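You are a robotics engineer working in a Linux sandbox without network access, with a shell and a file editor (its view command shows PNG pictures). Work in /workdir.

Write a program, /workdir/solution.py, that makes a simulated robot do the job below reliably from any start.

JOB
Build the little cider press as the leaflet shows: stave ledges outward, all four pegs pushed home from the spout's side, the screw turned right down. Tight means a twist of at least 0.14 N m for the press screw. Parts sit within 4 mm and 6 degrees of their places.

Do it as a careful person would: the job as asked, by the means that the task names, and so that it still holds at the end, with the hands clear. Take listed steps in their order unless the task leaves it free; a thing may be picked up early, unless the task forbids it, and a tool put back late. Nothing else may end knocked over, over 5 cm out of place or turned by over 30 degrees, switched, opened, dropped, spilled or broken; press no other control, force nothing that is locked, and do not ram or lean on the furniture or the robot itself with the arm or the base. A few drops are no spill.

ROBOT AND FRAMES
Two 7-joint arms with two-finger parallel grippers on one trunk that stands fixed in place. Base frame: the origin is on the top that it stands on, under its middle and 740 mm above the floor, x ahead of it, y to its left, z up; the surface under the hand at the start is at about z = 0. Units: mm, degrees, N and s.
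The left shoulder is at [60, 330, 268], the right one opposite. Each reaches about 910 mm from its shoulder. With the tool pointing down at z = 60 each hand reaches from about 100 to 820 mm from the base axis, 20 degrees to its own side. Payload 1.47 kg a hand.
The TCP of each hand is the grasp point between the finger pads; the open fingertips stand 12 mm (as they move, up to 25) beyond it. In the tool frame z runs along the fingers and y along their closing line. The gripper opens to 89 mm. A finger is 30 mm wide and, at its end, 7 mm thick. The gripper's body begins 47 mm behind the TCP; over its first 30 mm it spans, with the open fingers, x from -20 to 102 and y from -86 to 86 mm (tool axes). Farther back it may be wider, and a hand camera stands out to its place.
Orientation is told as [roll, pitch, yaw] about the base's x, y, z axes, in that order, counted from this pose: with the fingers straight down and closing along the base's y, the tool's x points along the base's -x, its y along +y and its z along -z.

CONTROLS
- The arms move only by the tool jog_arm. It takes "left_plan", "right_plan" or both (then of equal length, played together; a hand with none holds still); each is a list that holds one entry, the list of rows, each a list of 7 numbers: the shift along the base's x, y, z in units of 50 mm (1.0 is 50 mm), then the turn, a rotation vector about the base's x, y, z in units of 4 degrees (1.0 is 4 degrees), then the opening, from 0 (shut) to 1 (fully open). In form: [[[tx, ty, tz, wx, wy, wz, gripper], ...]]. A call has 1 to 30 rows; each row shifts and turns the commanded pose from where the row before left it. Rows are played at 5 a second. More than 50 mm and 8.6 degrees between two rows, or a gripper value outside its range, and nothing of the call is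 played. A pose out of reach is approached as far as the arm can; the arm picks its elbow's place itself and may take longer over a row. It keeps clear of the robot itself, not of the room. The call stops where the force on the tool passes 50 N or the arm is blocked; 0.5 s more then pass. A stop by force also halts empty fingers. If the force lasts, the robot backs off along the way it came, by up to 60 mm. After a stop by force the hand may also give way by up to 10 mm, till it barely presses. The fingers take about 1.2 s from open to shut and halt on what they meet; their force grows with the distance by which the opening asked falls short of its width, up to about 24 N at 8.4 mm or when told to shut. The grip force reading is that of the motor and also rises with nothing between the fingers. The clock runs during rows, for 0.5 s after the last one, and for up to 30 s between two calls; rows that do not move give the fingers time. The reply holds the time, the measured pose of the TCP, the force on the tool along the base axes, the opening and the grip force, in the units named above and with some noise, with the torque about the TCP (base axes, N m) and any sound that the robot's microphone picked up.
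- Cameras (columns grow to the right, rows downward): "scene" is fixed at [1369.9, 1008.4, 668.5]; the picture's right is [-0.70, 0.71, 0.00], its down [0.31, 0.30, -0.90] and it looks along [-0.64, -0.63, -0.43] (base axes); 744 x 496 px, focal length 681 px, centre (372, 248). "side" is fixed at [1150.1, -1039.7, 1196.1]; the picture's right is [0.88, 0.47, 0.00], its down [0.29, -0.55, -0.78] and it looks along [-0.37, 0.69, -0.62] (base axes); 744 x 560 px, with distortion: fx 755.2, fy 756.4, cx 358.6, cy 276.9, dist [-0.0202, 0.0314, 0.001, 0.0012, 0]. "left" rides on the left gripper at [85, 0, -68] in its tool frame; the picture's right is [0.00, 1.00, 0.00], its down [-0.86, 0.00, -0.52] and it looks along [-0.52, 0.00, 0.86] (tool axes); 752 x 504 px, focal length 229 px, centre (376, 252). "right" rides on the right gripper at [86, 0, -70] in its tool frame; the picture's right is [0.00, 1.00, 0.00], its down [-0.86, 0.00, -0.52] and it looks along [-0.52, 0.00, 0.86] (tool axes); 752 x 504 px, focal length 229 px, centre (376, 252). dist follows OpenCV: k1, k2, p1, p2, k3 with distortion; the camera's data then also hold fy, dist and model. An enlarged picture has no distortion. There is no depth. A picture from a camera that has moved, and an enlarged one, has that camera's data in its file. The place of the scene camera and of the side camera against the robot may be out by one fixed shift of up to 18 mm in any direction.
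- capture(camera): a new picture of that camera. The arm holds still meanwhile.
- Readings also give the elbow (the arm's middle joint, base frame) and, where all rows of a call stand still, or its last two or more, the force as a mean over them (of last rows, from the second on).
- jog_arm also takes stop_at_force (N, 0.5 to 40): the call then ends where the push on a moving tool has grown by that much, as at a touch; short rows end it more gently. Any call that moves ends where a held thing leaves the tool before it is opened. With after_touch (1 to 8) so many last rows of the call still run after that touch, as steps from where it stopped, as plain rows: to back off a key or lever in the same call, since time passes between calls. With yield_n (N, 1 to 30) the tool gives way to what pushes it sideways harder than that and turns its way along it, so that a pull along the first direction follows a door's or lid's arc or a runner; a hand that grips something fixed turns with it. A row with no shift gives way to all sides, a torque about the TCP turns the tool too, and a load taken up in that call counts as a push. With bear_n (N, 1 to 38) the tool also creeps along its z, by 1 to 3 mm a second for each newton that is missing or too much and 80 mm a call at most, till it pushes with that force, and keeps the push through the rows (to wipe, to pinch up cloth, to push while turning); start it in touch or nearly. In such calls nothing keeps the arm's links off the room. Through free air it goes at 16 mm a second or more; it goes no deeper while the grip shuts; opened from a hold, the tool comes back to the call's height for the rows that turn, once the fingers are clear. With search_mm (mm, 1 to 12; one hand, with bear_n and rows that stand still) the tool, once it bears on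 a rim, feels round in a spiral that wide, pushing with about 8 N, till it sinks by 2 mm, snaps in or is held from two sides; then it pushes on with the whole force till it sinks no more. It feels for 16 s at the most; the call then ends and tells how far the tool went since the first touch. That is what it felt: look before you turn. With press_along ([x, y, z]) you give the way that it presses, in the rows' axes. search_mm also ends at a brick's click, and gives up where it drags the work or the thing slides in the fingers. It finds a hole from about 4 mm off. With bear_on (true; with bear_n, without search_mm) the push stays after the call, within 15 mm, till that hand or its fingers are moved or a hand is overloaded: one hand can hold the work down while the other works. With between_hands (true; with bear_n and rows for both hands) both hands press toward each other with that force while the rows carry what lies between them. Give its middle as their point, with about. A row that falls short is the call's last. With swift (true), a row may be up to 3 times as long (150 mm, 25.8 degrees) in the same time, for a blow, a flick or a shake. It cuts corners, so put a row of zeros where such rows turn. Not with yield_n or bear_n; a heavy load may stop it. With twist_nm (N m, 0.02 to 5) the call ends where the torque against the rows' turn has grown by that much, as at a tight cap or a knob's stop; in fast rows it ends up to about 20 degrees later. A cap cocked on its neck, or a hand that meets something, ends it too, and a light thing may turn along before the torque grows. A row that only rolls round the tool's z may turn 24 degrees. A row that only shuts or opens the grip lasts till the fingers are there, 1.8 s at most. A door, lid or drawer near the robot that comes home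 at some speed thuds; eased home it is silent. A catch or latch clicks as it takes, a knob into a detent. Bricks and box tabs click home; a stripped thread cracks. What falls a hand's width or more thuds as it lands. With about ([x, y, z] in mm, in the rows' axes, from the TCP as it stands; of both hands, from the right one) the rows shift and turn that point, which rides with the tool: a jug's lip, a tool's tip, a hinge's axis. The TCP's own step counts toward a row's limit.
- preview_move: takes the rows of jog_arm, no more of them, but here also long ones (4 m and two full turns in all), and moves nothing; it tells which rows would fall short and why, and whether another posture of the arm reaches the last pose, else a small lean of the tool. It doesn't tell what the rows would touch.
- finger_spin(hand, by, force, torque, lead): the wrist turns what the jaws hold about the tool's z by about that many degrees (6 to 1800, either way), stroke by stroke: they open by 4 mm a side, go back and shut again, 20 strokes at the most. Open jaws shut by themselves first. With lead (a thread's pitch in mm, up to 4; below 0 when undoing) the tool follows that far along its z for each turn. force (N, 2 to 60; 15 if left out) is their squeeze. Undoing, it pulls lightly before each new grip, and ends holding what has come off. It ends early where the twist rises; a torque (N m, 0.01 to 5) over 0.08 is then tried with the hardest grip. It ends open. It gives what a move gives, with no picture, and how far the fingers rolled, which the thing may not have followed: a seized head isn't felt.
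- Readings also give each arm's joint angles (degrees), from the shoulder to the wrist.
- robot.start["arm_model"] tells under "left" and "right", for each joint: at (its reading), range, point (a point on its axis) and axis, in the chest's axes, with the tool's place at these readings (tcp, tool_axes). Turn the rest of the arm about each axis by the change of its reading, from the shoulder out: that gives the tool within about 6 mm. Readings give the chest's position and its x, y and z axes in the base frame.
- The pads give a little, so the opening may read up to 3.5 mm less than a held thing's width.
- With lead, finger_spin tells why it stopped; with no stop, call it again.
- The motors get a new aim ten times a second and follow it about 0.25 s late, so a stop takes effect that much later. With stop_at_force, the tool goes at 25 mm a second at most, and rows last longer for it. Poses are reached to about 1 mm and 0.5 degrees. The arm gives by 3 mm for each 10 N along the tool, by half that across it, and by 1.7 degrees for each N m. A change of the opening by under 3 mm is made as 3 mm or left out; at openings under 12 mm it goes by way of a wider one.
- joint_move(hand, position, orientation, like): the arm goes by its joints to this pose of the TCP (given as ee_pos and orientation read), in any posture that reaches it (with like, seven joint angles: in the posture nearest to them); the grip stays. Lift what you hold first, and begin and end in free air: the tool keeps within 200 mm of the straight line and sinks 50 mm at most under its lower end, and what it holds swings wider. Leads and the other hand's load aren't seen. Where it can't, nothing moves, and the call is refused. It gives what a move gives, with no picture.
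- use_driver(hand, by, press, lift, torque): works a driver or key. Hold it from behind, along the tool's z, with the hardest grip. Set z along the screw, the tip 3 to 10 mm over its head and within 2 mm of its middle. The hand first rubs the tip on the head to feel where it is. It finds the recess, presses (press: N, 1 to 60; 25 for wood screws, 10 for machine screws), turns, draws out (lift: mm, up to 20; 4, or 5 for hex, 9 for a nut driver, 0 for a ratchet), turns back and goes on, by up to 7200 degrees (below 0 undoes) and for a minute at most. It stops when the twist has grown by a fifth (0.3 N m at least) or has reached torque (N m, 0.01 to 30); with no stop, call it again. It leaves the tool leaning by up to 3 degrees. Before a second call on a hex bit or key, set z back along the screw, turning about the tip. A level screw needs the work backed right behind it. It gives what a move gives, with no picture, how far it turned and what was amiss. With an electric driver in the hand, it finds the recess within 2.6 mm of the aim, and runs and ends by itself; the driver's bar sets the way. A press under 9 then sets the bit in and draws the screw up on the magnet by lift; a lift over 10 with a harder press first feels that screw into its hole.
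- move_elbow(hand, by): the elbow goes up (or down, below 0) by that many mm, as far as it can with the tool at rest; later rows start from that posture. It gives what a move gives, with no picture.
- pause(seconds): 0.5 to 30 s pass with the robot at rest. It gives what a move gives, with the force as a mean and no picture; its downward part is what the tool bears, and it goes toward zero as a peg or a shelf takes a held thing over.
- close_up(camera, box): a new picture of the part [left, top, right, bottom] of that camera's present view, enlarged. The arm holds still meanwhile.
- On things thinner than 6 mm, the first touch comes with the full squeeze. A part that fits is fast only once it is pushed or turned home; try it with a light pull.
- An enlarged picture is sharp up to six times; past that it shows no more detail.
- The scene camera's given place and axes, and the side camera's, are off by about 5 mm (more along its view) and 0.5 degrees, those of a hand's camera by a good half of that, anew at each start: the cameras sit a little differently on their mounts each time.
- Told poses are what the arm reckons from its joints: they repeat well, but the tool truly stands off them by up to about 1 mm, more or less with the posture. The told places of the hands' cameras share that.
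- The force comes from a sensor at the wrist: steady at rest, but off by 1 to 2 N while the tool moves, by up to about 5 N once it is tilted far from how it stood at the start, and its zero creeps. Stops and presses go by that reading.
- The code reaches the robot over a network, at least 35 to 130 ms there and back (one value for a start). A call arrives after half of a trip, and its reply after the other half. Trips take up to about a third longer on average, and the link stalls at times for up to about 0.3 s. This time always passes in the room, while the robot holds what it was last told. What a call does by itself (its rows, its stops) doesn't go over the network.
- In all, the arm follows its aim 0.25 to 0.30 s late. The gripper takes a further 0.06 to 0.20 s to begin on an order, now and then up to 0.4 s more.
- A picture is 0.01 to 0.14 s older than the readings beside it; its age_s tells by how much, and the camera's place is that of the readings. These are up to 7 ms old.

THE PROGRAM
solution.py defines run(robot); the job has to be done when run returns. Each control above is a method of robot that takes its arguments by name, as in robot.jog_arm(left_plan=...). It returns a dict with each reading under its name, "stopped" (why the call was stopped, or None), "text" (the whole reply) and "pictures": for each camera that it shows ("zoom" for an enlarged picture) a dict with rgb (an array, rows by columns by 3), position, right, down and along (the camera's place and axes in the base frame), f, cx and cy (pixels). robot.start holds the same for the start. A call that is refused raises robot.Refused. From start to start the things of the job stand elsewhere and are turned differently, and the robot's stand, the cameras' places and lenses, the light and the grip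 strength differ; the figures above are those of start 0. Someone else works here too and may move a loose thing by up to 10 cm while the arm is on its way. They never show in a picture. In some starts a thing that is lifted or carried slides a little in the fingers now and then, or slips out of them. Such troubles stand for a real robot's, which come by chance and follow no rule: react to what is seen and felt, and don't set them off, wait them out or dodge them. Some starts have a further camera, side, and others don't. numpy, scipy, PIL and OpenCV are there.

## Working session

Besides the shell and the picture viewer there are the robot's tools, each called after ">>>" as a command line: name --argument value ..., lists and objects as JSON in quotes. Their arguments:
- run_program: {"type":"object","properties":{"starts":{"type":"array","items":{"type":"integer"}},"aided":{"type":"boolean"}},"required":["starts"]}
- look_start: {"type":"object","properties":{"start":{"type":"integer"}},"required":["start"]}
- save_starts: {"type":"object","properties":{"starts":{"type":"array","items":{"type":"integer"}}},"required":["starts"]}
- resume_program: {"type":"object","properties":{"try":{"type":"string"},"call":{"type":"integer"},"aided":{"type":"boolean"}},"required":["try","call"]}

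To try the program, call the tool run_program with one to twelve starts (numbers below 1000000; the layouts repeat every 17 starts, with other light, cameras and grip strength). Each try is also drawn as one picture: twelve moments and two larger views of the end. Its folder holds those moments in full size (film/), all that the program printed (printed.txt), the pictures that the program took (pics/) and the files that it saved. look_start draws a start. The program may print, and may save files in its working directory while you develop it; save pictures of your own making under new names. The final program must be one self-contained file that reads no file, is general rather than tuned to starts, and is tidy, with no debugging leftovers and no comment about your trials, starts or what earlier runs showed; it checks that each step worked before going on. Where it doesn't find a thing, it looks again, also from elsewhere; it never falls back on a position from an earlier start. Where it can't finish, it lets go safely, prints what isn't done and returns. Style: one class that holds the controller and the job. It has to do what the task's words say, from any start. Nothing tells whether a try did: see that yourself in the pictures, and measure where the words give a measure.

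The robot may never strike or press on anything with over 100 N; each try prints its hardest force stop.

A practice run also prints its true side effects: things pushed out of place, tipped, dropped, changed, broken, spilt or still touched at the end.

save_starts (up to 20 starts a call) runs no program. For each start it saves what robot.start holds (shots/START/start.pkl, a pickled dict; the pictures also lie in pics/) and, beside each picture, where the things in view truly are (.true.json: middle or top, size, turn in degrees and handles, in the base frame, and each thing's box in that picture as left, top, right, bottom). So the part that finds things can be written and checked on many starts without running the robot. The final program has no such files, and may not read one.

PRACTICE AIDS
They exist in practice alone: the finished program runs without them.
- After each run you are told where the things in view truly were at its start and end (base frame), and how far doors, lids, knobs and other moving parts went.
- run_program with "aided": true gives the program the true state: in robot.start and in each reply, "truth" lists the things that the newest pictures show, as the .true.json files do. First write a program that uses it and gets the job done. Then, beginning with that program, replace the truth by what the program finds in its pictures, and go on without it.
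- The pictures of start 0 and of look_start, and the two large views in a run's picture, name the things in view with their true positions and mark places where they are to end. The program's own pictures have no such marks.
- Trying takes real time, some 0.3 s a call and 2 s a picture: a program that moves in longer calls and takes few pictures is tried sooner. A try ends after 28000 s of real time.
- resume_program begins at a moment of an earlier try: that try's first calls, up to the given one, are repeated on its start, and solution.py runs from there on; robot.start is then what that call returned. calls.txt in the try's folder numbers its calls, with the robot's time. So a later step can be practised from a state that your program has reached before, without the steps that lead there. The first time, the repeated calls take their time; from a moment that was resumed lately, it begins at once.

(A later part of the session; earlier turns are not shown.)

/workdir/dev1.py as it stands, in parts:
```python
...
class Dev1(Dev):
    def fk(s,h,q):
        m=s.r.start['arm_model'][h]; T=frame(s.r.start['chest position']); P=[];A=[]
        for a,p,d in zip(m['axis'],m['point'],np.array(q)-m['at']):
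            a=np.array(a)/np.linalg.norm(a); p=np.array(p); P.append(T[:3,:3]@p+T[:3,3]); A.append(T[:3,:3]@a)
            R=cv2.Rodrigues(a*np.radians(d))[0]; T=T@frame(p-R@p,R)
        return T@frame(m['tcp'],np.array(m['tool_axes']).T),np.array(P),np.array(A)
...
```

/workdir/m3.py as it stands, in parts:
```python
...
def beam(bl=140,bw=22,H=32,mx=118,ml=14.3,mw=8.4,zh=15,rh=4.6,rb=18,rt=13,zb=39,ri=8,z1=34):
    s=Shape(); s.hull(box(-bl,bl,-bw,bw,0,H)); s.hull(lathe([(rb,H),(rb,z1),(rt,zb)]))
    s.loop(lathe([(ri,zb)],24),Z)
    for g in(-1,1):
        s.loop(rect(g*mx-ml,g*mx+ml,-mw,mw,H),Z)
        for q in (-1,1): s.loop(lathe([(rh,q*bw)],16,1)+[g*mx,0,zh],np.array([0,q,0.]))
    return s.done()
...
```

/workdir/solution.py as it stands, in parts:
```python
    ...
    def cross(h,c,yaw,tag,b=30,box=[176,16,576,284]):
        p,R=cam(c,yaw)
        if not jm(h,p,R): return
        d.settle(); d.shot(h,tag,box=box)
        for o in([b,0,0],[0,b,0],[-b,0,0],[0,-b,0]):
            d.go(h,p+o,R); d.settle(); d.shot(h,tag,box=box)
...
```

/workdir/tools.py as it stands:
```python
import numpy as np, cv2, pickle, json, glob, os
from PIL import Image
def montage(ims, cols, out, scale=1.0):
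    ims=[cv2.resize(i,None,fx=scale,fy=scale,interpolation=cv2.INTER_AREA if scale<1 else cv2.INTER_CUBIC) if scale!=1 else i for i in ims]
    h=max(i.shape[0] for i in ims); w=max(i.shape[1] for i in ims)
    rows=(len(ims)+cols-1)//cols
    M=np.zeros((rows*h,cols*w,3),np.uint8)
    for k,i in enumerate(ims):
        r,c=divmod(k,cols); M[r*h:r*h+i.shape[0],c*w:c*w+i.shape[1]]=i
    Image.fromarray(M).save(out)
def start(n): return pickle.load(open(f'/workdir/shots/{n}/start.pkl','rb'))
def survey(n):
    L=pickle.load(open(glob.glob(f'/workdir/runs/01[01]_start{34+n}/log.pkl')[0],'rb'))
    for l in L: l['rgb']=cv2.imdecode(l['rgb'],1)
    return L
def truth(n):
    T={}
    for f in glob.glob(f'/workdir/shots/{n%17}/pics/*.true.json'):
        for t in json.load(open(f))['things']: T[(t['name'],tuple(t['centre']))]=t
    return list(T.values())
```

View /workdir/tmp/m1.png

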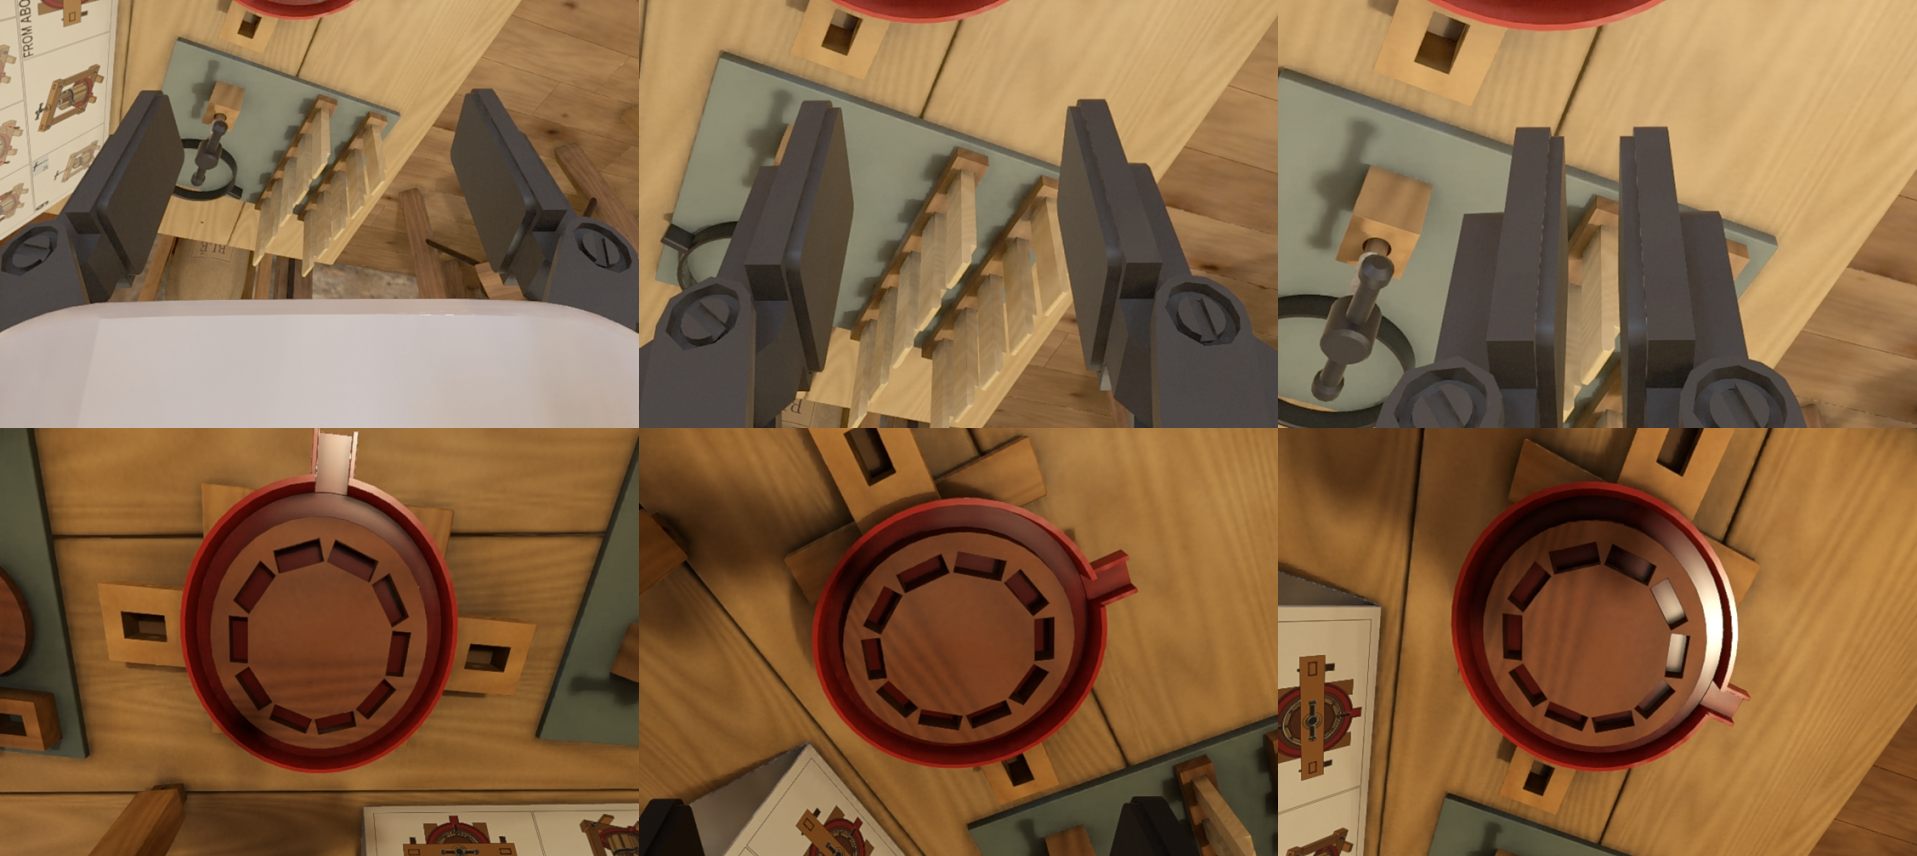

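```bash
cd /workdir; cat > src/a_geometry.py <<'E'
"""Builds the table cider press in the leaflet's order.

Parts are found by stereo from the hand cameras and measured by fitting their edges to
pictures. Poses are 4 x 4 matrices, lengths are in mm and angles in degrees.
"""

import itertools
from types import SimpleNamespace

import cv2
import numpy as np
from scipy import ndimage
from scipy.spatial import ConvexHull, cKDTree
from scipy.spatial.transform import Rotation

X, Y, Z = np.eye(3)


# ---------------------------------------------------------------------------- geometry

def unit(v):
    return v / np.maximum(np.linalg.norm(v, axis=-1, keepdims=True), 1e-9)


def shift(vector):
    pose = np.eye(4)
    pose[:3, 3] = vector
    return pose


def turn(rotvec, about=(0, 0, 0)):
    pose = np.eye(4)
    pose[:3, :3] = cv2.Rodrigues(np.radians(np.asarray(rotvec, float)))[0]
    pose[:3, 3] = about - pose[:3, :3] @ about
    return pose


def inverse(pose):
    return np.linalg.inv(pose)


def carry(pose, points):
    return np.asarray(points, float) @ pose[:3, :3].T + pose[:3, 3]


def turn_between(start, end):
    """The rotation vector, in base axes, that leads from one pose to another."""
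    return Rotation.from_matrix(end[:3, :3] @ start[:3, :3].T).as_rotvec(degrees=True)


def angle_between(a, b):
    return float(np.degrees(np.arccos(np.clip(unit(a) @ unit(b), -1, 1))))


def heading(vector):
    return float(np.degrees(np.arctan2(vector[1], vector[0])))


def level(angle):
    """The level unit vector with that heading."""
    return turn(angle * Z)[:3, 0]


def box(x0, x1, y0, y1, z0, z1):
    return np.array(list(itertools.product((x0, x1), (y0, y1), (z0, z1))), float)


def rectangle(x0, x1, y0, y1, z):
    return np.array([[x0, y0, z], [x1, y0, z], [x1, y1, z], [x0, y1, z]], float)


def lathe(profile, sides=32, axis=2):
    """Corners of a turned body; the profile lists (radius, place along the axis)."""
    angles = (np.arange(sides) + 0.5) * 2 * np.pi / sides
    circle = np.c_[np.cos(angles), np.sin(angles)] * 2 / (1 + np.cos(np.pi / sides))
    points = np.concatenate([np.c_[r * circle, np.full(sides, z)] for r, z in profile])
    return np.roll(points, axis - 2, axis=1)


def extrude(profile, half_width):
    return np.array([[x, y, z] for x, z in profile for y in (-half_width, half_width)], float)


# ------------------------------------------------------------------------------ shapes

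def edge_samples(a, b, normal, other_normal, smooth, step):
    """Rows of (point, tangent, the two face normals, whether it shows only in outline)."""
    count = max(1, round(np.linalg.norm(b - a) / step))
    return [np.r_[a + (k + 0.5) / count * (b - a), unit(b - a), normal, other_normal, smooth]
            for k in range(count)]


def make_shape(solids, outlines=(), plain=(), step=3.0):
    """A shape of convex solids, of outlines (corners, normal) and of solids without edges."""
    rng = np.random.default_rng(0)
    rows, planes, skins = [], [], []
    for index, corners in enumerate([*solids, *plain]):
        hull = ConvexHull(corners)
        normals = hull.equations[:, :3]
        planes.append(np.unique(hull.equations.round(5), axis=0))
        a, b, c = corners[hull.simplices].transpose(1, 0, 2)
        areas = np.linalg.norm(np.cross(b - a, c - a), axis=1)
        faces = rng.choice(len(areas), int(hull.area / step ** 2) + 1, p=areas / areas.sum())
        weights = rng.dirichlet(np.ones(3), len(faces))
        skins.append(np.c_[np.einsum("nk,nkd->nd", weights, corners[hull.simplices[faces]]),
                           normals[faces]])
        if index >= len(solids):
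            continue
        for face, (triangle, neighbours) in enumerate(zip(hull.simplices, hull.neighbors)):
            for corner, neighbour in enumerate(neighbours):
                flatness = normals[face] @ normals[neighbour]
                if neighbour > face and flatness < 0.99995:
                    rows += edge_samples(*corners[np.delete(triangle, corner)], normals[face],
                                         normals[neighbour], flatness > 0.96, step)
    for corners, normal in outlines:
        for a, b in zip(corners, np.roll(corners, -1, axis=0)):
            rows += edge_samples(a, b, normal, normal, False, step)
    rows, skin = np.array(rows), np.concatenate(skins)
    shape = SimpleNamespace(planes=planes)
    rows = rows[depth_inside(shape, rows[:, :3]) < 0.2]
    skin = skin[depth_inside(shape, skin[:, :3] + 0.3 * skin[:, 3:]) < 0]
    shape.points, shape.tangents = rows[:, :3], rows[:, 3:6]
    shape.normals, shape.smooth = rows[:, 6:12].reshape(-1, 2, 3), rows[:, 12] > 0
    shape.skin, shape.skin_normals = skin[:, :3], skin[:, 3:]
    shape.cloud = np.r_[shape.skin, shape.points[~shape.smooth]]
    shape.middle = (shape.cloud.min(0) + shape.cloud.max(0)) / 2
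    shape.radius = np.linalg.norm(shape.cloud - shape.middle, axis=1).max()
    return shape


def depth_inside(shape, points):
    """How deep each point lies in the shape; below zero, about how far outside it is."""
    return np.max([-(points @ p[:, :3].T + p[:, 3]).max(1) for p in shape.planes], axis=0)


def hidden(shape, eye, points):
    """Which of the points the shape hides from the eye, all in the shape's frame."""
    result = np.zeros(len(points), bool)
    for planes in shape.planes:
        near = points @ planes[:, :3].T + planes[:, 3] + 0.3
        slope = planes[:, :3] @ eye + planes[:, 3] + 0.3 - near
        crossing = -near / np.where(abs(slope) < 1e-9, 1e-9, slope)
        enters = np.where(slope < 0, crossing, 0).max(1, initial=0)
        result |= enters < np.where(slope >= 0, crossing, 1).min(1, initial=1)
    return result


def visible_edges(shape, eye):
    facing = np.einsum("nd,nkd->nk", unit(eye - shape.points), shape.normals)
    index = np.nonzero(np.where(shape.smooth, facing.prod(1) < 0, facing.max(1) > 0.05))[0]
    return index[~hidden(shape, eye, shape.points[index])]


def mortises(top, hole_height):
    """Outlines of the two mortises and their peg holes, in the bed or the crossbeam."""
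    outlines = []
    for x in (-118, 118):
        outlines.append((rectangle(x - 14.4, x + 14.4, -8.4, 8.4, top), Z))
        outlines += [(lathe([(4.6, 24 * side)], 12, 1) + [x, 0, hole_height], side * Y)
                     for side in (-1, 1)]
    return outlines


def bed_shape():
    """Origin under the tray's middle, x along the beam, the spout towards -y."""
    slots = [(carry(turn(36 * k * Z), rectangle(46, 58, -14, 14, 68)), Z) for k in range(10)]
    rings = [(lathe([ring], 96), Z) for ring in ((88, 72), (85, 72), (70, 68))]
    spout = [(rectangle(x - 1, x + 1, -107, -88, 66), Z) for x in (-11, 11)]
    return make_shape(
        [box(-145, 145, -24, 24, 14, 50), box(48, 84, -85, 85, 0, 14), box(-84, -48, -85, 85, 0, 14)],
        slots + rings + spout + mortises(50, 35),
        [lathe([(87.5, 50), (87.5, 68)]), box(-12, 12, -107, -85, 52, 60)])


def stave_shape():
    """Origin in the middle of the foot, the ledge towards +x."""
    body = [(-4, 0), (4, 0), (5.5, 3), (5.5, 80), (-5.5, 80), (-5.5, 3)]
    head = [(-5.5, 80), (2, 80), (2, 91), (-2.8, 96), (-5.5, 96)]
    return make_shape([extrude(body, 13.5), extrude(head, 13.5)], step=2.0)


def hoop_shape():
    """Origin in the middle of the lower rim, the lugs along y."""
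    piece = np.array([r * level(a) + z * Z for r in (55.9, 58.5) for a in (-7.5, 7.5) for z in (0, 16)])
    rims = [(lathe([(r, 16)], 96), Z) for r in (55.5, 58.5)]
    return make_shape([box(-3.8, 3.8, 58.5, 82, 0, 16), box(-3.8, 3.8, -82, -58.5, 0, 16)], rims,
                      [carry(turn(15 * k * Z), piece) for k in range(24)])


def plate_shape():
    """Origin in the middle of the underside."""
    return make_shape([lathe([(44, 0), (44, 14)], 64), lathe([(15, 14), (15, 104)])])


def upright_shape():
    """Origin in the middle of the lower end, the holes along y, the tapered tenon on top."""
    holes = [(lathe([(5, 8 * side)], 16, 1) + height * Z, side * Y)
             for side in (-1, 1) for height in (13, 189)]
    top = np.r_[box(-14, 14, -8, 8, 174, 196), rectangle(-12, 12, -6, 6, 202)]
    return make_shape([box(-17.7, 17.7, -14.7, 14.7, 28, 174), box(-14, 14, -8, 8, 0, 28), top],
                      holes, step=2.5)


def beam_shape():
    """Origin in the middle of the underside, x along the beam."""
    return make_shape([box(-145, 145, -24, 24, 0, 30), lathe([(20, 30), (20, 33), (13, 38.5)])],
                      mortises(30, 15) + [(lathe([(7, 38.5)], 16), Z)])


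def peg_shape():
    """Origin under the head, z towards the tip."""
    return make_shape([lathe([(8, -18.5), (8, 0)], 24), lathe([(4.3, 0), (4.3, 46), (2.2, 54)], 24)],
                      step=1.5)


def screw_shape():
    """Origin on top of the hub, x along the bar, the tip towards -z."""
    solids = [lathe([(12, -22), (12, -2), (10, 0)]), lathe([(6.5, -57), (6.5, -22)], 24),
              lathe([(4, -104), (5.7, -102), (5.7, -57)], 24)]
    for side in (-1, 1):
        for profile in ([(5, 12), (5, 37)], [(7.5, 37), (7.5, 44), (4.5, 47)]):
            solids.append(lathe([(r, side * x) for r, x in profile], 24, 0) - 11 * Z)
    return make_shape(solids, step=2.0)


def finger_shape(side):
    """Origin in the middle of the pad's front edge, axes as the tool's."""
    return make_shape([box(-16, 16, 2 * side, 7 * side, -37, 0), box(-15, 15, 0, 2 * side, -36, -0.5),
                       box(-10, 10, 7 * side, 13 * side, -37, -12)], step=1.5)


def kind(shape, tone, rests, twins, count):
    """A kind of part: its colour, the ways it can rest and the turns that leave it the same."""
    return SimpleNamespace(shape=shape, tone=tone, count=count, rests=[turn(r) for r in rests],
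                           twins=[turn(angle * Z) for angle in twins])


STANDING, ON_FACE, ON_BACK, ON_SIDE = 0 * Z, 90 * Y, -90 * Y, 90 * X
KINDS = {
    "bed": kind(bed_shape(), "any", [STANDING], [0], 1),
    "plate": kind(plate_shape(), "any", [STANDING], range(0, 360, 30), 1),
    "beam": kind(beam_shape(), "light", [STANDING], [0, 180], 1),
    "upright": kind(upright_shape(), "light", [STANDING, ON_FACE, ON_SIDE], [0, 180], 2),
    "stave": kind(stave_shape(), "light", [STANDING], [0], 10),
    "hoop": kind(hoop_shape(), "dark", [STANDING], [0, 180], 1),
    "screw": kind(screw_shape(), "dark", [STANDING], [0, 180], 1),
    "peg": kind(peg_shape(), "dark", [ON_FACE], [0], 4),
}
FINGERS = {side: finger_shape(side) for side in (-1, 1)}


def make_part(name, pose, shape=None):
    """A part; while it is in a hand, its pose is given in that tool's frame."""
    return SimpleNamespace(name=name, shape=shape or KINDS[name].shape, pose=pose, hand=None,
                           done=False)


def middle(part):
    return carry(part.pose, part.shape.middle)
E
cat > src/b_vision.py <<'E'


# ------------------------------------------------------------------------------- views

def make_view(picture, camera, tools=None, mount=None):
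    """A picture with its camera's pose; tools holds the tool poses when it was taken."""
    u, _, vt = np.linalg.svd(np.array([picture["right"], picture["down"], picture["along"]]).T)
    told = shift(picture["position"])
    told[:3, :3] = u @ vt
    lens = np.array([[picture["f"], 0, picture["cx"] - 0.5],
                     [0, picture["f"], picture["cy"] - 0.5], [0, 0, 1]])
    image = cv2.GaussianBlur(np.asarray(picture["rgb"], np.float32), (0, 0), 0.7)
    return SimpleNamespace(camera=camera, told=told, pose=told if mount is None else told @ mount,
                           lens=lens, image=image, tools=tools)


def project(view, points):
    """Pixel positions of points, and their depths."""
    seen = (points - view.pose[:3, 3]) @ view.pose[:3, :3] @ view.lens.T
    return seen[..., :2] / np.maximum(seen[..., 2:], 1.0), seen[..., 2]


def in_frame(view, pixels, depths, border=4):
    height, width = view.image.shape[:2]
    return ((pixels > border) & (pixels < [width - border, height - border])).all(-1) & (depths > 20)


def pose_in(view, part):
    return view.tools[part.hand] @ part.pose if part.hand else part.pose


def edges_in(view, part, others=()):
    """The part's edge samples that the view should show: their indices and base positions."""
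    pose, eye = pose_in(view, part), view.pose[:3, 3]
    index = visible_edges(part.shape, carry(inverse(pose), eye))
    points = carry(pose, part.shape.points[index])
    shown = in_frame(view, *project(view, points))
    for other in others:
        if other is part or not shown.any():
            continue
        back = inverse(pose_in(view, other))
        own, own_eye = carry(back, points), carry(back, eye)
        rays = unit(own - own_eye)
        near = shown & (np.linalg.norm(np.cross(rays, other.shape.middle - own_eye), axis=1)
                        < other.shape.radius)
        shown[near] = ~hidden(other.shape, own_eye, own[near])
    return index[shown], points[shown]


def match_edges(view, points, tangents, reach):
    """Looks across each edge sample, within about reach pixels, for an edge in the picture.

    Returns the directions looked along, the offsets found (pixels) and their weights.
    """
    pixels = project(view, points)[0]
    along = unit(project(view, points + 0.1 * tangents)[0] - pixels)
    across = np.c_[-along[:, 1], along[:, 0]]
    half = np.ceil(max(3, 2.5 * reach))
    offsets = np.arange(-half - 1, half + 1.01, 0.5)
    profile = 0
    for slide in (-1.5, 0, 1.5):
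        where = ((pixels + slide * along)[:, None] + offsets[:, None] * across[:, None]).astype(np.float32)
        profile = profile + cv2.remap(view.image, where, None, cv2.INTER_LINEAR,
                                      borderMode=cv2.BORDER_REPLICATE) / 3
    change, offsets = profile[:, 4:] - profile[:, :-4], offsets[2:-2]
    slope = np.linalg.norm(change, axis=2)
    contrast = np.linalg.norm(change / (profile[:, 4:] + profile[:, :-4] + 30), axis=2)
    peak = np.zeros(slope.shape, bool)
    peak[:, 1:-1] = (slope[:, 1:-1] >= slope[:, :-2]) & (slope[:, 1:-1] > slope[:, 2:])
    merit = (peak * (contrast > 0.012) * contrast / (contrast + 0.05)
             * np.exp(-0.5 * (offsets / reach) ** 2))
    rows, best = np.arange(len(points)), merit.argmax(1).clip(1, len(offsets) - 2)
    before, at, after = (slope[rows, best + k] for k in (-1, 0, 1))
    refinement = 0.25 * (before - after) / np.minimum(before - 2 * at + after, -1e-9)
    return across, offsets[best] + refinement.clip(-0.5, 0.5), merit[rows, best]


def edge_residuals(view, part, index, reach):
    """Per sample: base position, the direction (per mm) it is measured in, error (mm), weight."""
    pose = pose_in(view, part)
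    points = carry(pose, part.shape.points[index])
    pixels, depths = project(view, points)
    scale = view.lens[0, 0] / np.median(depths)
    across, offsets, weights = match_edges(view, points, part.shape.tangents[index] @ pose[:3, :3].T,
                                           max(reach * scale, 0.8))
    gradients = np.stack([((project(view, points + 0.01 * axis)[0] - pixels) * across).sum(1)
                          for axis in np.eye(3)], 1) / (0.01 * scale)
    return points, gradients, offsets / scale, weights


def support(part, views, others=()):
    """How well the pictures show the part's edges where its pose puts them, from 0 to 1."""
    total, count = 0.0, 0
    for view in views:
        index = edges_in(view, part, others)[0]
        if len(index):
            total += edge_residuals(view, part, index, 0.6)[3].sum()
            count += len(index)
    return total / (count + 20)


def small_motion(step, about):
    return shift(step[:3]) @ turn(step[3:], about)


def fit(views, parts, reaches, others=(), cameras=()):
    """Moves parts, and corrects cameras, until model edges lie on the pictures' edges.

    parts lists (part, slack) and cameras lists (views, slack); the views of one entry share
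    one correction. A slack gives the expected error in own axes: three shifts, three turns.
    """
    slack = np.maximum(np.array([s for _, s in [*parts, *cameras]], float).ravel(), 1e-4)
    moved = np.zeros(len(slack))
    blockers = [part for part, _ in parts] + list(others)
    shown = {}
    for round_, reach in enumerate(reaches):
        jacobians, errors, weights = [], [], []
        for (v, view), (p, (part, _)) in itertools.product(enumerate(views), enumerate(parts)):
            if round_ % 3 == 0:
                shown[v, p] = edges_in(view, part, blockers)[0]
            if not len(shown[v, p]):
                continue
            points, gradients, error, weight = edge_residuals(view, part, shown[v, p], reach)
            jacobian = np.zeros((len(points), len(slack)))
            frames = [(p, pose_in(view, part) @ shift(part.shape.middle), 1)]
            frames += [(len(parts) + c, view.pose, -1) for c, (group, _) in enumerate(cameras)
                       if any(view is member for member in group)]
            for column, frame, sign in frames:
                turning = np.radians(np.cross(points - frame[:3, 3], gradients))
                jacobian[:, 6 * column:6 * column + 6] = sign * np.c_[gradients @ frame[:3, :3],
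                                                                      turning @ frame[:3, :3]]
            jacobians.append(jacobian)
            errors.append(error)
            weights.append(weight)
        if not jacobians:
            return
        jacobian, error, weight = (np.concatenate(x) for x in (jacobians, errors, weights))
        step = np.zeros(len(slack))
        for _ in range(5):
            robust = weight / (0.3 + reach) ** 2 / (1 + ((error - jacobian @ step) / (0.6 * reach)) ** 2)
            step = np.linalg.solve(jacobian.T @ (jacobian * robust[:, None]) + np.diag(slack ** -2),
                                   jacobian.T @ (robust * error) - moved / slack ** 2)
        moved += step
        for (part, _), own in zip(parts, step.reshape(-1, 6)):
            part.pose = part.pose @ small_motion(own, part.shape.middle)
        for (group, _), own in zip(cameras, step.reshape(-1, 6)[len(parts):]):
            for view in group:
                view.pose = view.pose @ small_motion(own, np.zeros(3))


# ------------------------------------------------------------------------------ stereo

def smooth_costs(costs, step_cost=0.12, jump_cost=1.6):
    """Semi-global matching along rows and columns."""
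    total = np.zeros_like(costs)
    for axis in (0, 1):
        lines, sums = np.ascontiguousarray(np.moveaxis(costs, axis, 0)), np.moveaxis(total, axis, 0)
        for order in (range(len(lines)), reversed(range(len(lines)))):
            path = np.zeros_like(lines[0])
            for k in order:
                best = np.minimum(path, jump_cost)
                np.minimum(best[:, 1:], path[:, :-1] + step_cost, out=best[:, 1:])
                np.minimum(best[:, :-1], path[:, 1:] + step_cost, out=best[:, :-1])
                path = best + lines[k]
                sums[k] += path
                path -= path.min(1, keepdims=True)
    return total


def stereo(views, top=285.0, levels=120):
    """Points seen in the first view, by sweeping level planes through all the views.

    Each point comes with its colour and with whether it is sure and lies on an edge.
    """
    first = views[0]
    eye, size = first.pose[:3, 3], first.image.shape[1::-1]
    greys = [np.log(view.image @ np.float32([0.35, 0.45, 0.2]) + 12) for view in views]
    details = [cv2.GaussianBlur(g, (0, 0), 0.6) - cv2.GaussianBlur(g, (0, 0), 2.2) for g in greys]
    halve = lambda image: cv2.resize(image, (size[0] // 2, size[1] // 2), interpolation=cv2.INTER_AREA)
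    pool = lambda image: cv2.blur(halve(image), (3, 3))
    back = first.pose[:3, :3] @ np.linalg.inv(first.lens)
    nearness = np.linspace(1 / (eye[2] + 15), 1 / (eye[2] - top), levels)
    energy, costs = pool(details[0] ** 2), []
    for plane in [1 / (eye[2] + 740), *nearness]:
        mismatch = []
        for view, detail in zip(views[1:], details[1:]):
            warp = (view.lens @ view.pose[:3, :3].T
                    @ (np.eye(3) - np.outer(eye - view.pose[:3, 3], plane * Z)) @ back)
            seen = cv2.warpPerspective(detail, warp, size, flags=cv2.INTER_LINEAR | cv2.WARP_INVERSE_MAP)
            mismatch.append(1 - (2 * pool(seen * details[0]) + 4e-5) / (energy + pool(seen ** 2) + 1e-4))
        costs.append(0.3 * (np.minimum(mismatch[0], mismatch[2]) + np.minimum(mismatch[1], mismatch[3]))
                     + 0.1 * sum(mismatch))
    costs = np.stack(costs, -1)
    total = smooth_costs(costs)
    best = total.argmin(-1)
    within, best = (best > 1) & (best < levels), best.clip(2, levels - 1)
    before, at, after = (np.take_along_axis(costs, best[..., None] + k, -1)[..., 0] for k in (-1, 0, 1))
    exact = best - 1 + np.clip(0.5 * (before - after) / np.maximum(before - 2 * at + after, 1e-6), -0.7, 0.7)
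    drop = 1 / (nearness[0] + exact * (nearness[1] - nearness[0]))
    rows, columns = np.indices(best.shape)
    rays = np.stack([2 * columns + 0.5, 2 * rows + 0.5, np.ones(best.shape)], -1) @ back.T
    points = eye - rays * (drop / rays[..., 2])[..., None]
    sure = within & (cv2.blur(at, (3, 3)) < 0.5)
    cv2.filterSpeckles(patches := np.where(sure, best, 0).astype(np.int16), 0, 40, 2)
    tones = np.uint8(np.clip(45 * np.log(cv2.GaussianBlur(first.image, (0, 0), 0.8) + 12), 0, 255))
    edge = halve(cv2.Canny(tones, 7, 14, L2gradient=True)) > 0
    return SimpleNamespace(view=first, points=points, sure=patches > 0, edge=edge,
                           colours=halve(first.image))
E
cat > build.py <<'E'
import glob,sys
text=''.join(open(f).read() for f in sorted(glob.glob('/workdir/src/[a-y]_*.py')))
open('/workdir/press.py','w').write(text)
if len(sys.argv)>1:
    open('/workdir/solution.py','w').write(text if sys.argv[1]=='final' else text+'\n\n'+open('/workdir/'+sys.argv[1]).read())
E
cat >> tools.py <<'E'
def overlay(view,parts,others=(),gamma=.75,colors=None):
    import press as p
    im=(255*(np.clip(view.image,0,255)/255.)**gamma).astype(np.uint8).copy()
    for k,part in enumerate(parts):
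        P=p.edges_in(view,part,list(parts)+list(others))[1]
        for u in p.project(view,P)[0]: cv2.circle(im,tuple(int(round(x*16)) for x in u),11,(0,255,255) if colors is None else colors[k],-1,cv2.LINE_AA,4)
    return im
def heat(z): return np.ascontiguousarray(cv2.applyColorMap(np.clip((z+15)*255/140,0,255).astype(np.uint8),cv2.COLORMAP_TURBO)[...,::-1])
E
./p build.py; cat > tmp/a.py <<'E'
from tools import *; import time; t=time.time()
from press import *
print(time.time()-t,{k:(len(v.shape.points),len(v.shape.skin)) for k,v in KINDS.items()})
ims=[]
for n in(4,12):
    L=survey(n); a=[];b=[]
    for tag in('near','far','bed','mat'):
        V=[make_view(l,l['cam']) for l in L if l['tag']==tag]
        t=time.time(); s=stereo(V)
        im=heat(s.points[...,2]); im[~s.sure]=0; a.append(im.copy()); im[~s.edge]=0; b.append(im)
    ims+=a+b
print(time.time()-t)
montage(ims,4,'tmp/m1.png',1.3)
E
rm -f tmp/m1.png; ./p tmp/a.py
```

```text
0.3641676902770996 {'bed': (2068, 13727), 'plate': (1472, 2724), 'beam': (844, 5429), 'upright': (658, 4121), 'stave': (378, 1894), 'hoop': (320, 1788), 'screw': (2656, 2100), 'peg': (1296, 1207)}
0.9175243377685547
```

View /workdir/tmp/m1.png

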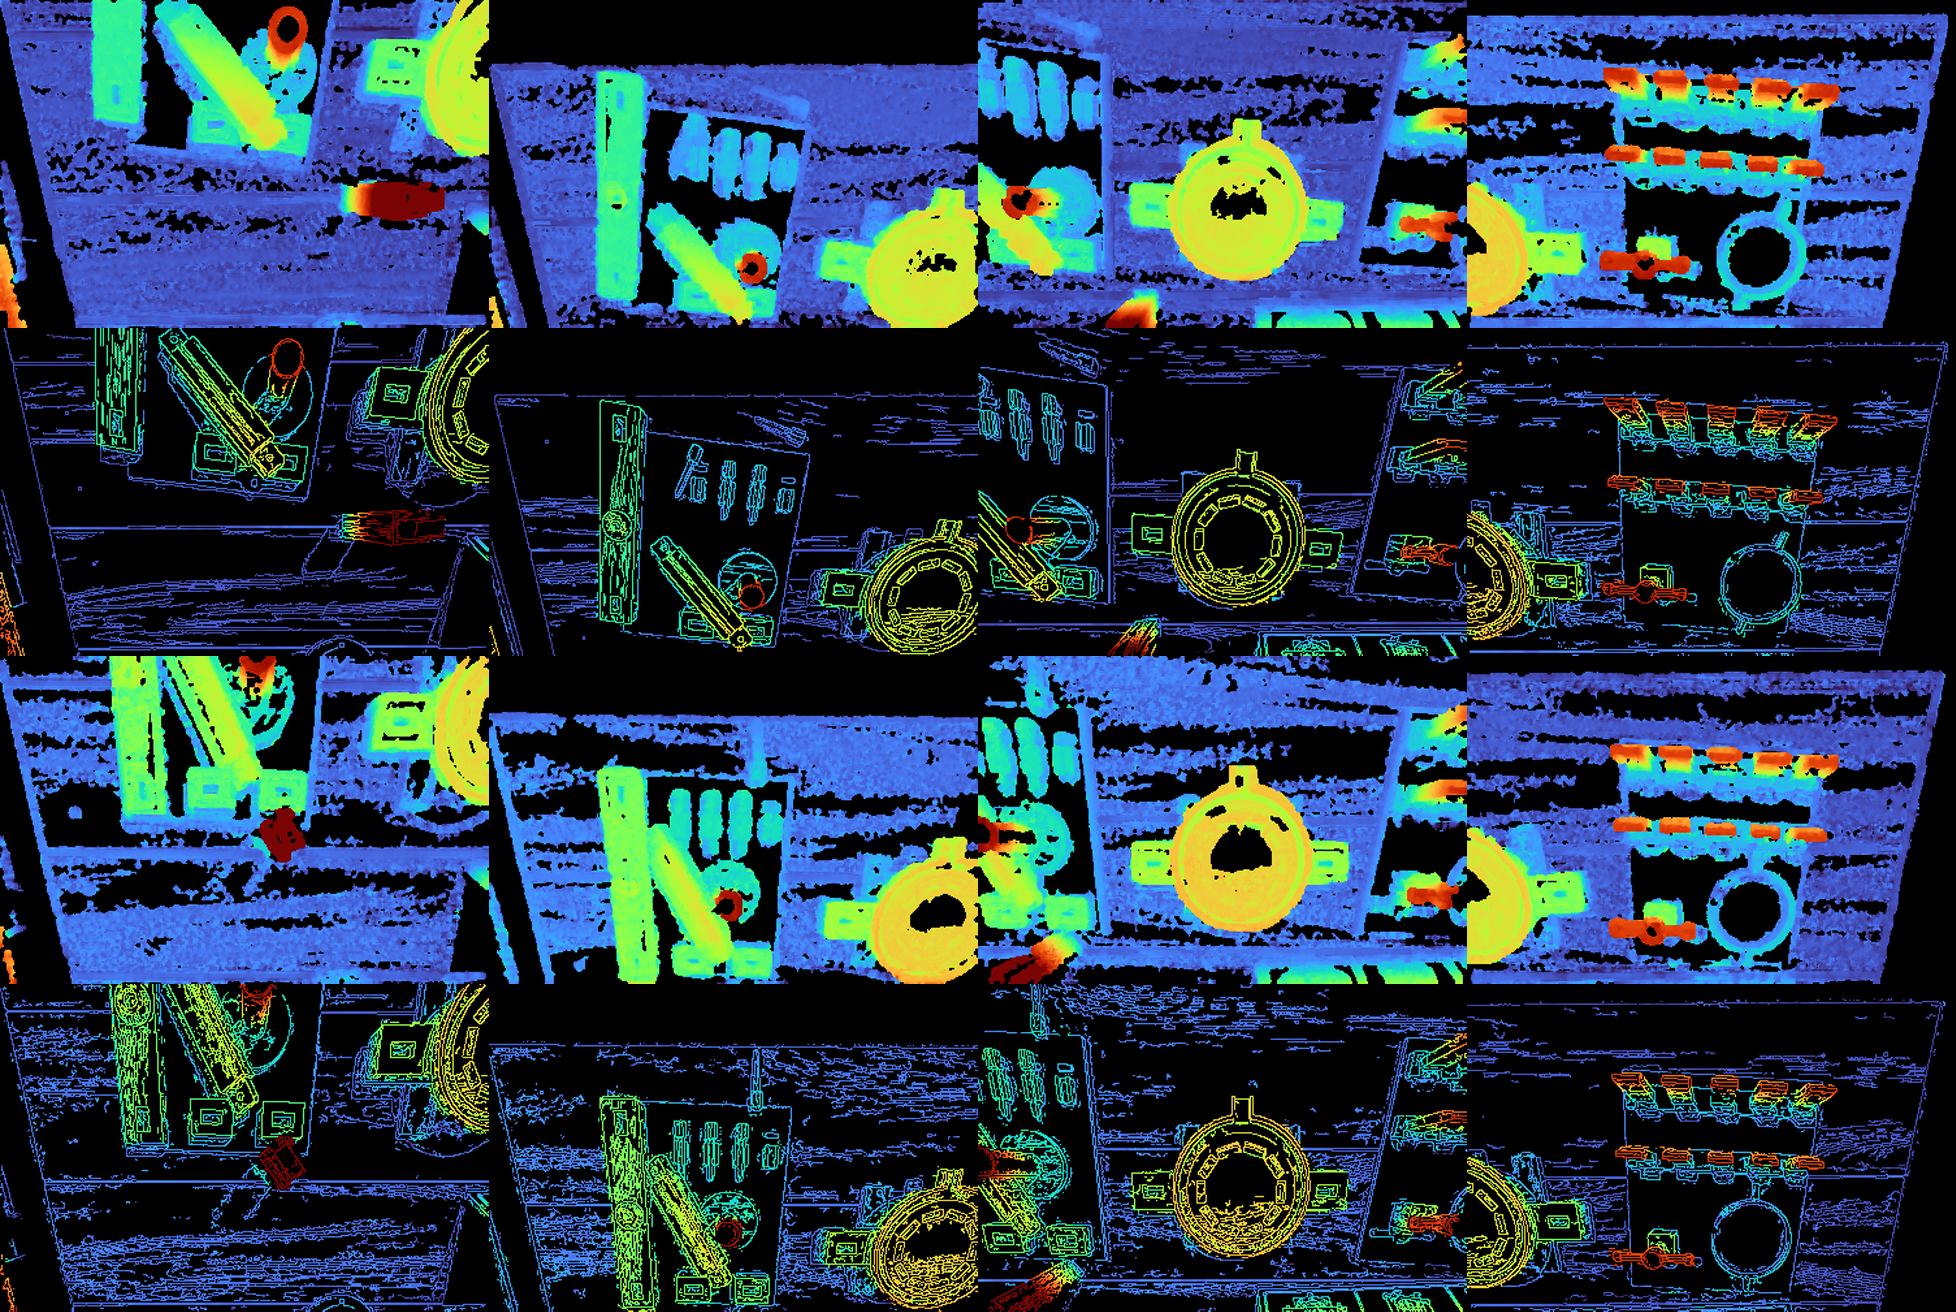

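```bash
cd /workdir; cat > src/c_finding.py <<'E'


# ----------------------------------------------------------------------- finding parts

def level_scan(scan):
    """Shifts a scan made with an uncorrected camera so that the table lies at z = 0."""
    heights = scan.points[..., 2][scan.sure]
    counts, bounds = np.histogram(heights, np.arange(-15, 16))
    table = bounds[ndimage.gaussian_filter1d(counts * 1.0, 1.5).argmax()] + 0.5
    scan.points = scan.points - table * Z
    return -table


def tone_mask(scan, tone):
    """Where the picture has the colour of a dark or a light part, judged against the table."""
    table = np.median(scan.colours[scan.sure & (abs(scan.points[..., 2]) < 4)], axis=0)
    ratio = np.log((scan.colours + 8) / (table + 8))
    brightness, redness = ratio[..., :2].mean(-1), ratio[..., 0] - ratio[..., 1]
    if tone == "dark":
        return (brightness < -0.95) | ((brightness < -0.6) & (redness > -0.05))
    if tone == "light":
        return (brightness > -0.8) & (abs(redness) < 0.17)
    return np.ones(brightness.shape, bool)


def edge_maps(scan, bins=8):
    """Per direction, how near each pixel of the scan is to a clear edge that runs that way."""
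    image = np.log(scan.view.image + 15)
    dx, dy = cv2.Sobel(image, -1, 1, 0, scale=0.25), cv2.Sobel(image, -1, 0, 1, scale=0.25)
    maps = []
    for angle in np.arange(bins) * np.pi / bins:
        across = np.linalg.norm(dy * np.cos(angle) - dx * np.sin(angle), axis=2)
        along = np.linalg.norm(dx * np.cos(angle) + dy * np.sin(angle), axis=2)
        clear = cv2.GaussianBlur(np.maximum(across - 1.5 * along, 0), (0, 0), 0.8)
        near = cv2.GaussianBlur(cv2.dilate(clear / (clear + 0.12), np.ones((2, 2))), (0, 0), 1.3)
        maps.append(cv2.resize(near, scan.sure.shape[::-1], interpolation=cv2.INTER_AREA))
    return np.array(maps)


def likeness(scan, wanted, shape, rotations, places, count):
    """How well many poses of a shape agree with a scan's depths, colours and edges."""
    eye, (height, width) = scan.view.pose[:3, 3], scan.sure.shape
    lens = np.diag([0.5, 0.5, 1]) @ scan.view.lens @ scan.view.pose[:3, :3].T
    to_image = np.float32(lens @ rotations).transpose(0, 2, 1)
    origin = np.float32((places - eye) @ lens.T)[:, None]
    towards_eye = np.float32(unit(np.einsum("nd,ndk->nk", eye - places, rotations) - shape.middle))
    depths = np.float32(np.where(scan.sure, (scan.points - eye) @ lens[2], np.nan))

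    def look_up(points):
        seen = np.float32(points) @ to_image + origin
        pixels = seen[..., :2] / seen[..., 2:]
        column, row = np.int32(pixels + 0.25).transpose(2, 0, 1)
        inside = (column > 0) & (column < width) & (row > 0) & (row < height)
        row, column = row * inside, column * inside
        return pixels, (row, column), inside, depths[row, column] - seen[..., 2]

    rng = np.random.default_rng(1)
    some = rng.choice(len(shape.skin), count)
    _, where, inside, behind = look_up(shape.skin[some])
    facing = np.maximum(towards_eye @ np.float32(shape.skin_normals[some]).T, 0)
    agrees = np.nan_to_num(np.where(behind < 0, 1 / (1 + (behind / 6) ** 2), 1.6 / (1 + (behind / 8) ** 2) - 0.6),
                           nan=0.25)
    agrees = np.where(wanted[where], agrees, np.minimum(agrees, 0) - 0.3 * ~(behind < -8))
    skin = (agrees * facing * inside).sum(1) / facing.sum(1)

    typical = np.unique(np.concatenate([visible_edges(shape, shape.middle + 400 * direction)
                                        for direction in towards_eye[rng.choice(len(places), 6)]]))
    some = rng.choice(typical, count)
    pixels, where, inside, behind = look_up(shape.points[some])
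    along = look_up(shape.points[some] + shape.tangents[some])[0] - pixels
    direction = np.int32(np.arctan2(along[..., 1], along[..., 0]) * 8 / np.pi + 16.5) % 8
    facing = np.einsum("nd,mkd->knm", towards_eye, np.float32(shape.normals[some]))
    shown = np.where(shape.smooth[some], abs(facing.mean(0)) < 0.3, facing.max(0) > 0.1)
    near = np.nan_to_num(1 / (1 + (behind / 15) ** 2), nan=0.3)
    return skin + 2 * (scan.edges[(direction, *where)] * near * shown * inside).sum(1) / (shown.sum(1) + 3)


def distinct(rotations, places, scores, shape, spacing, limit):
    """The best poses, without those that nearly repeat a better one."""
    middles = places + rotations @ shape.middle
    kept = []
    for k in np.argsort(-scores)[:40 * limit]:
        if not kept or np.linalg.norm(middles[kept] - middles[k], axis=1).min() > spacing:
            kept.append(k)
            if len(kept) == limit:
                break
    return rotations[kept], places[kept], scores[kept]


def propose(scan, name, wanted, rest, rng, limit):
    """Likely poses of a part in one way of resting: a random search that narrows down."""
    shape = KINDS[name].shape
    anchors = scan.points[wanted & scan.sure & (scan.points[..., 2] > 6)]
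    tops = shape.skin[shape.skin_normals @ rest[2, :3] > 0.6]
    lowest = (shape.cloud @ rest[2, :3]).min()
    if len(anchors) < 20:
        return []
    trials = 40000
    rotations = Rotation.from_rotvec(rng.uniform(0, 2 * np.pi, (trials, 1)) * Z).as_matrix() @ rest[:3, :3]
    places = (anchors[rng.choice(len(anchors), trials)]
              - np.einsum("nij,nj->ni", rotations, tops[rng.choice(len(tops), trials)]))
    possible = (places[:, 2] + lowest > -8) & (places[:, 2] + lowest < 75)
    if possible.sum() < 20:
        return []
    rotations, places = rotations[possible], places[possible]
    scores = likeness(scan, wanted, shape, rotations, places, 50)
    levers = np.maximum((shape.cloud @ rest[:3, :3].T).std(0), 3)
    sway = np.array([0.5, 0.5, 1]) / np.hypot(levers[:2].max(), [levers[2], levers[2], levers[:2].min()])
    for chains, spread in ((12, 7), (10, 6), (8, 4), (6, 4), (4, 3), (3, 2), (2, 2), (2, 1.2), (1, 0.8)):
        rotations, places, _ = distinct(rotations, places, scores, shape, 8, chains * limit)
        tries = 240 // chains
        sizes = spread * rng.uniform(0.2, 1.2, (len(places), tries, 1)) * (np.arange(tries) > 0)[:, None]
        turns = Rotation.from_rotvec((rng.normal(size=(*sizes.shape[:2], 3)) * sizes * sway).reshape(-1, 3))
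        middles = ((places + rotations @ shape.middle)[:, None]
                   + rng.normal(size=(*sizes.shape[:2], 3)) * sizes * [1, 1, 0.5]).reshape(-1, 3)
        rotations = turns.as_matrix() @ np.repeat(rotations, tries, axis=0)
        places = middles - rotations @ shape.middle
        scores = likeness(scan, wanted, shape, rotations, places, 150)
        best = scores.reshape(-1, tries).argmax(1) + np.arange(0, len(scores), tries)
        rotations, places, scores = rotations[best], places[best], scores[best]
    return [(score, np.block([[rotation, place[:, None]], [np.zeros(3), 1]]))
            for rotation, place, score in zip(rotations, places, scores)]
E
./p build.py; cat > tmp/a.py <<'E'
from tools import *; import time,sys
from press import *
n=int(sys.argv[1]); L=survey(n); ims=[]
for tag,names in(('near',['upright']),('far',['peg','beam','plate']),('bed',['bed']),('mat',['stave','hoop','screw'])):
    V=[make_view(l,l['cam']) for l in L if l['tag']==tag]
    s=stereo(V); dz=level_scan(s); s.view.pose=shift(dz*Z)@s.view.pose; s.edges=edge_maps(s)
    parts=[]
    for name in names:
        t=time.time(); k=KINDS[name]; w=tone_mask(s,k.tone); C=[]
        for r in k.rests: C+=propose(s,name,w,r,np.random.default_rng(0),k.count+3)
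        C.sort(key=lambda c:-c[0]); print(name,round(time.time()-t,1),[round(float(c[0]),2) for c in C])
        parts+=[make_part(name,c[1]) for c in C[:k.count]]
    ims.append(overlay(s.view,parts))
    if tag in('far','mat'): ims.append(cv2.resize(np.uint8(np.dstack([tone_mask(s,'dark'),tone_mask(s,'light'),s.edges.max(0)])*255),None,fx=2,fy=2))
montage(ims,3,'tmp/m1.png',.85)
E
rm -f tmp/m1.png; ./p tmp/a.py 12
```

```text
upright 1.3 [1.12, 1.11, 1.08, 1.07, 1.02, 1.02, 0.99, 0.96, 0.95, 0.92, 0.91, 0.87, 0.5, 0.46, 0.43]
peg 0.7 [2.14, 2.14, 2.05, 2.01, 1.67, 1.63, 1.6]
beam 0.5 [1.62, 1.36, 1.25, 1.17]
plate 0.6 [0.95, 0.91, 0.89, 0.86]
bed 0.4 [1.8, 1.78, 1.52, 1.42]
stave 0.8 [1.87, 1.77, 1.6, 1.59, 1.53, 1.48, 1.47, 1.34, 1.32, 1.31, 1.27, 1.25, 1.22]
hoop 0.7 [1.55, 0.85, 0.85, 0.83]
screw 0.3 [1.43, 1.31, 0.91, 0.89]
```

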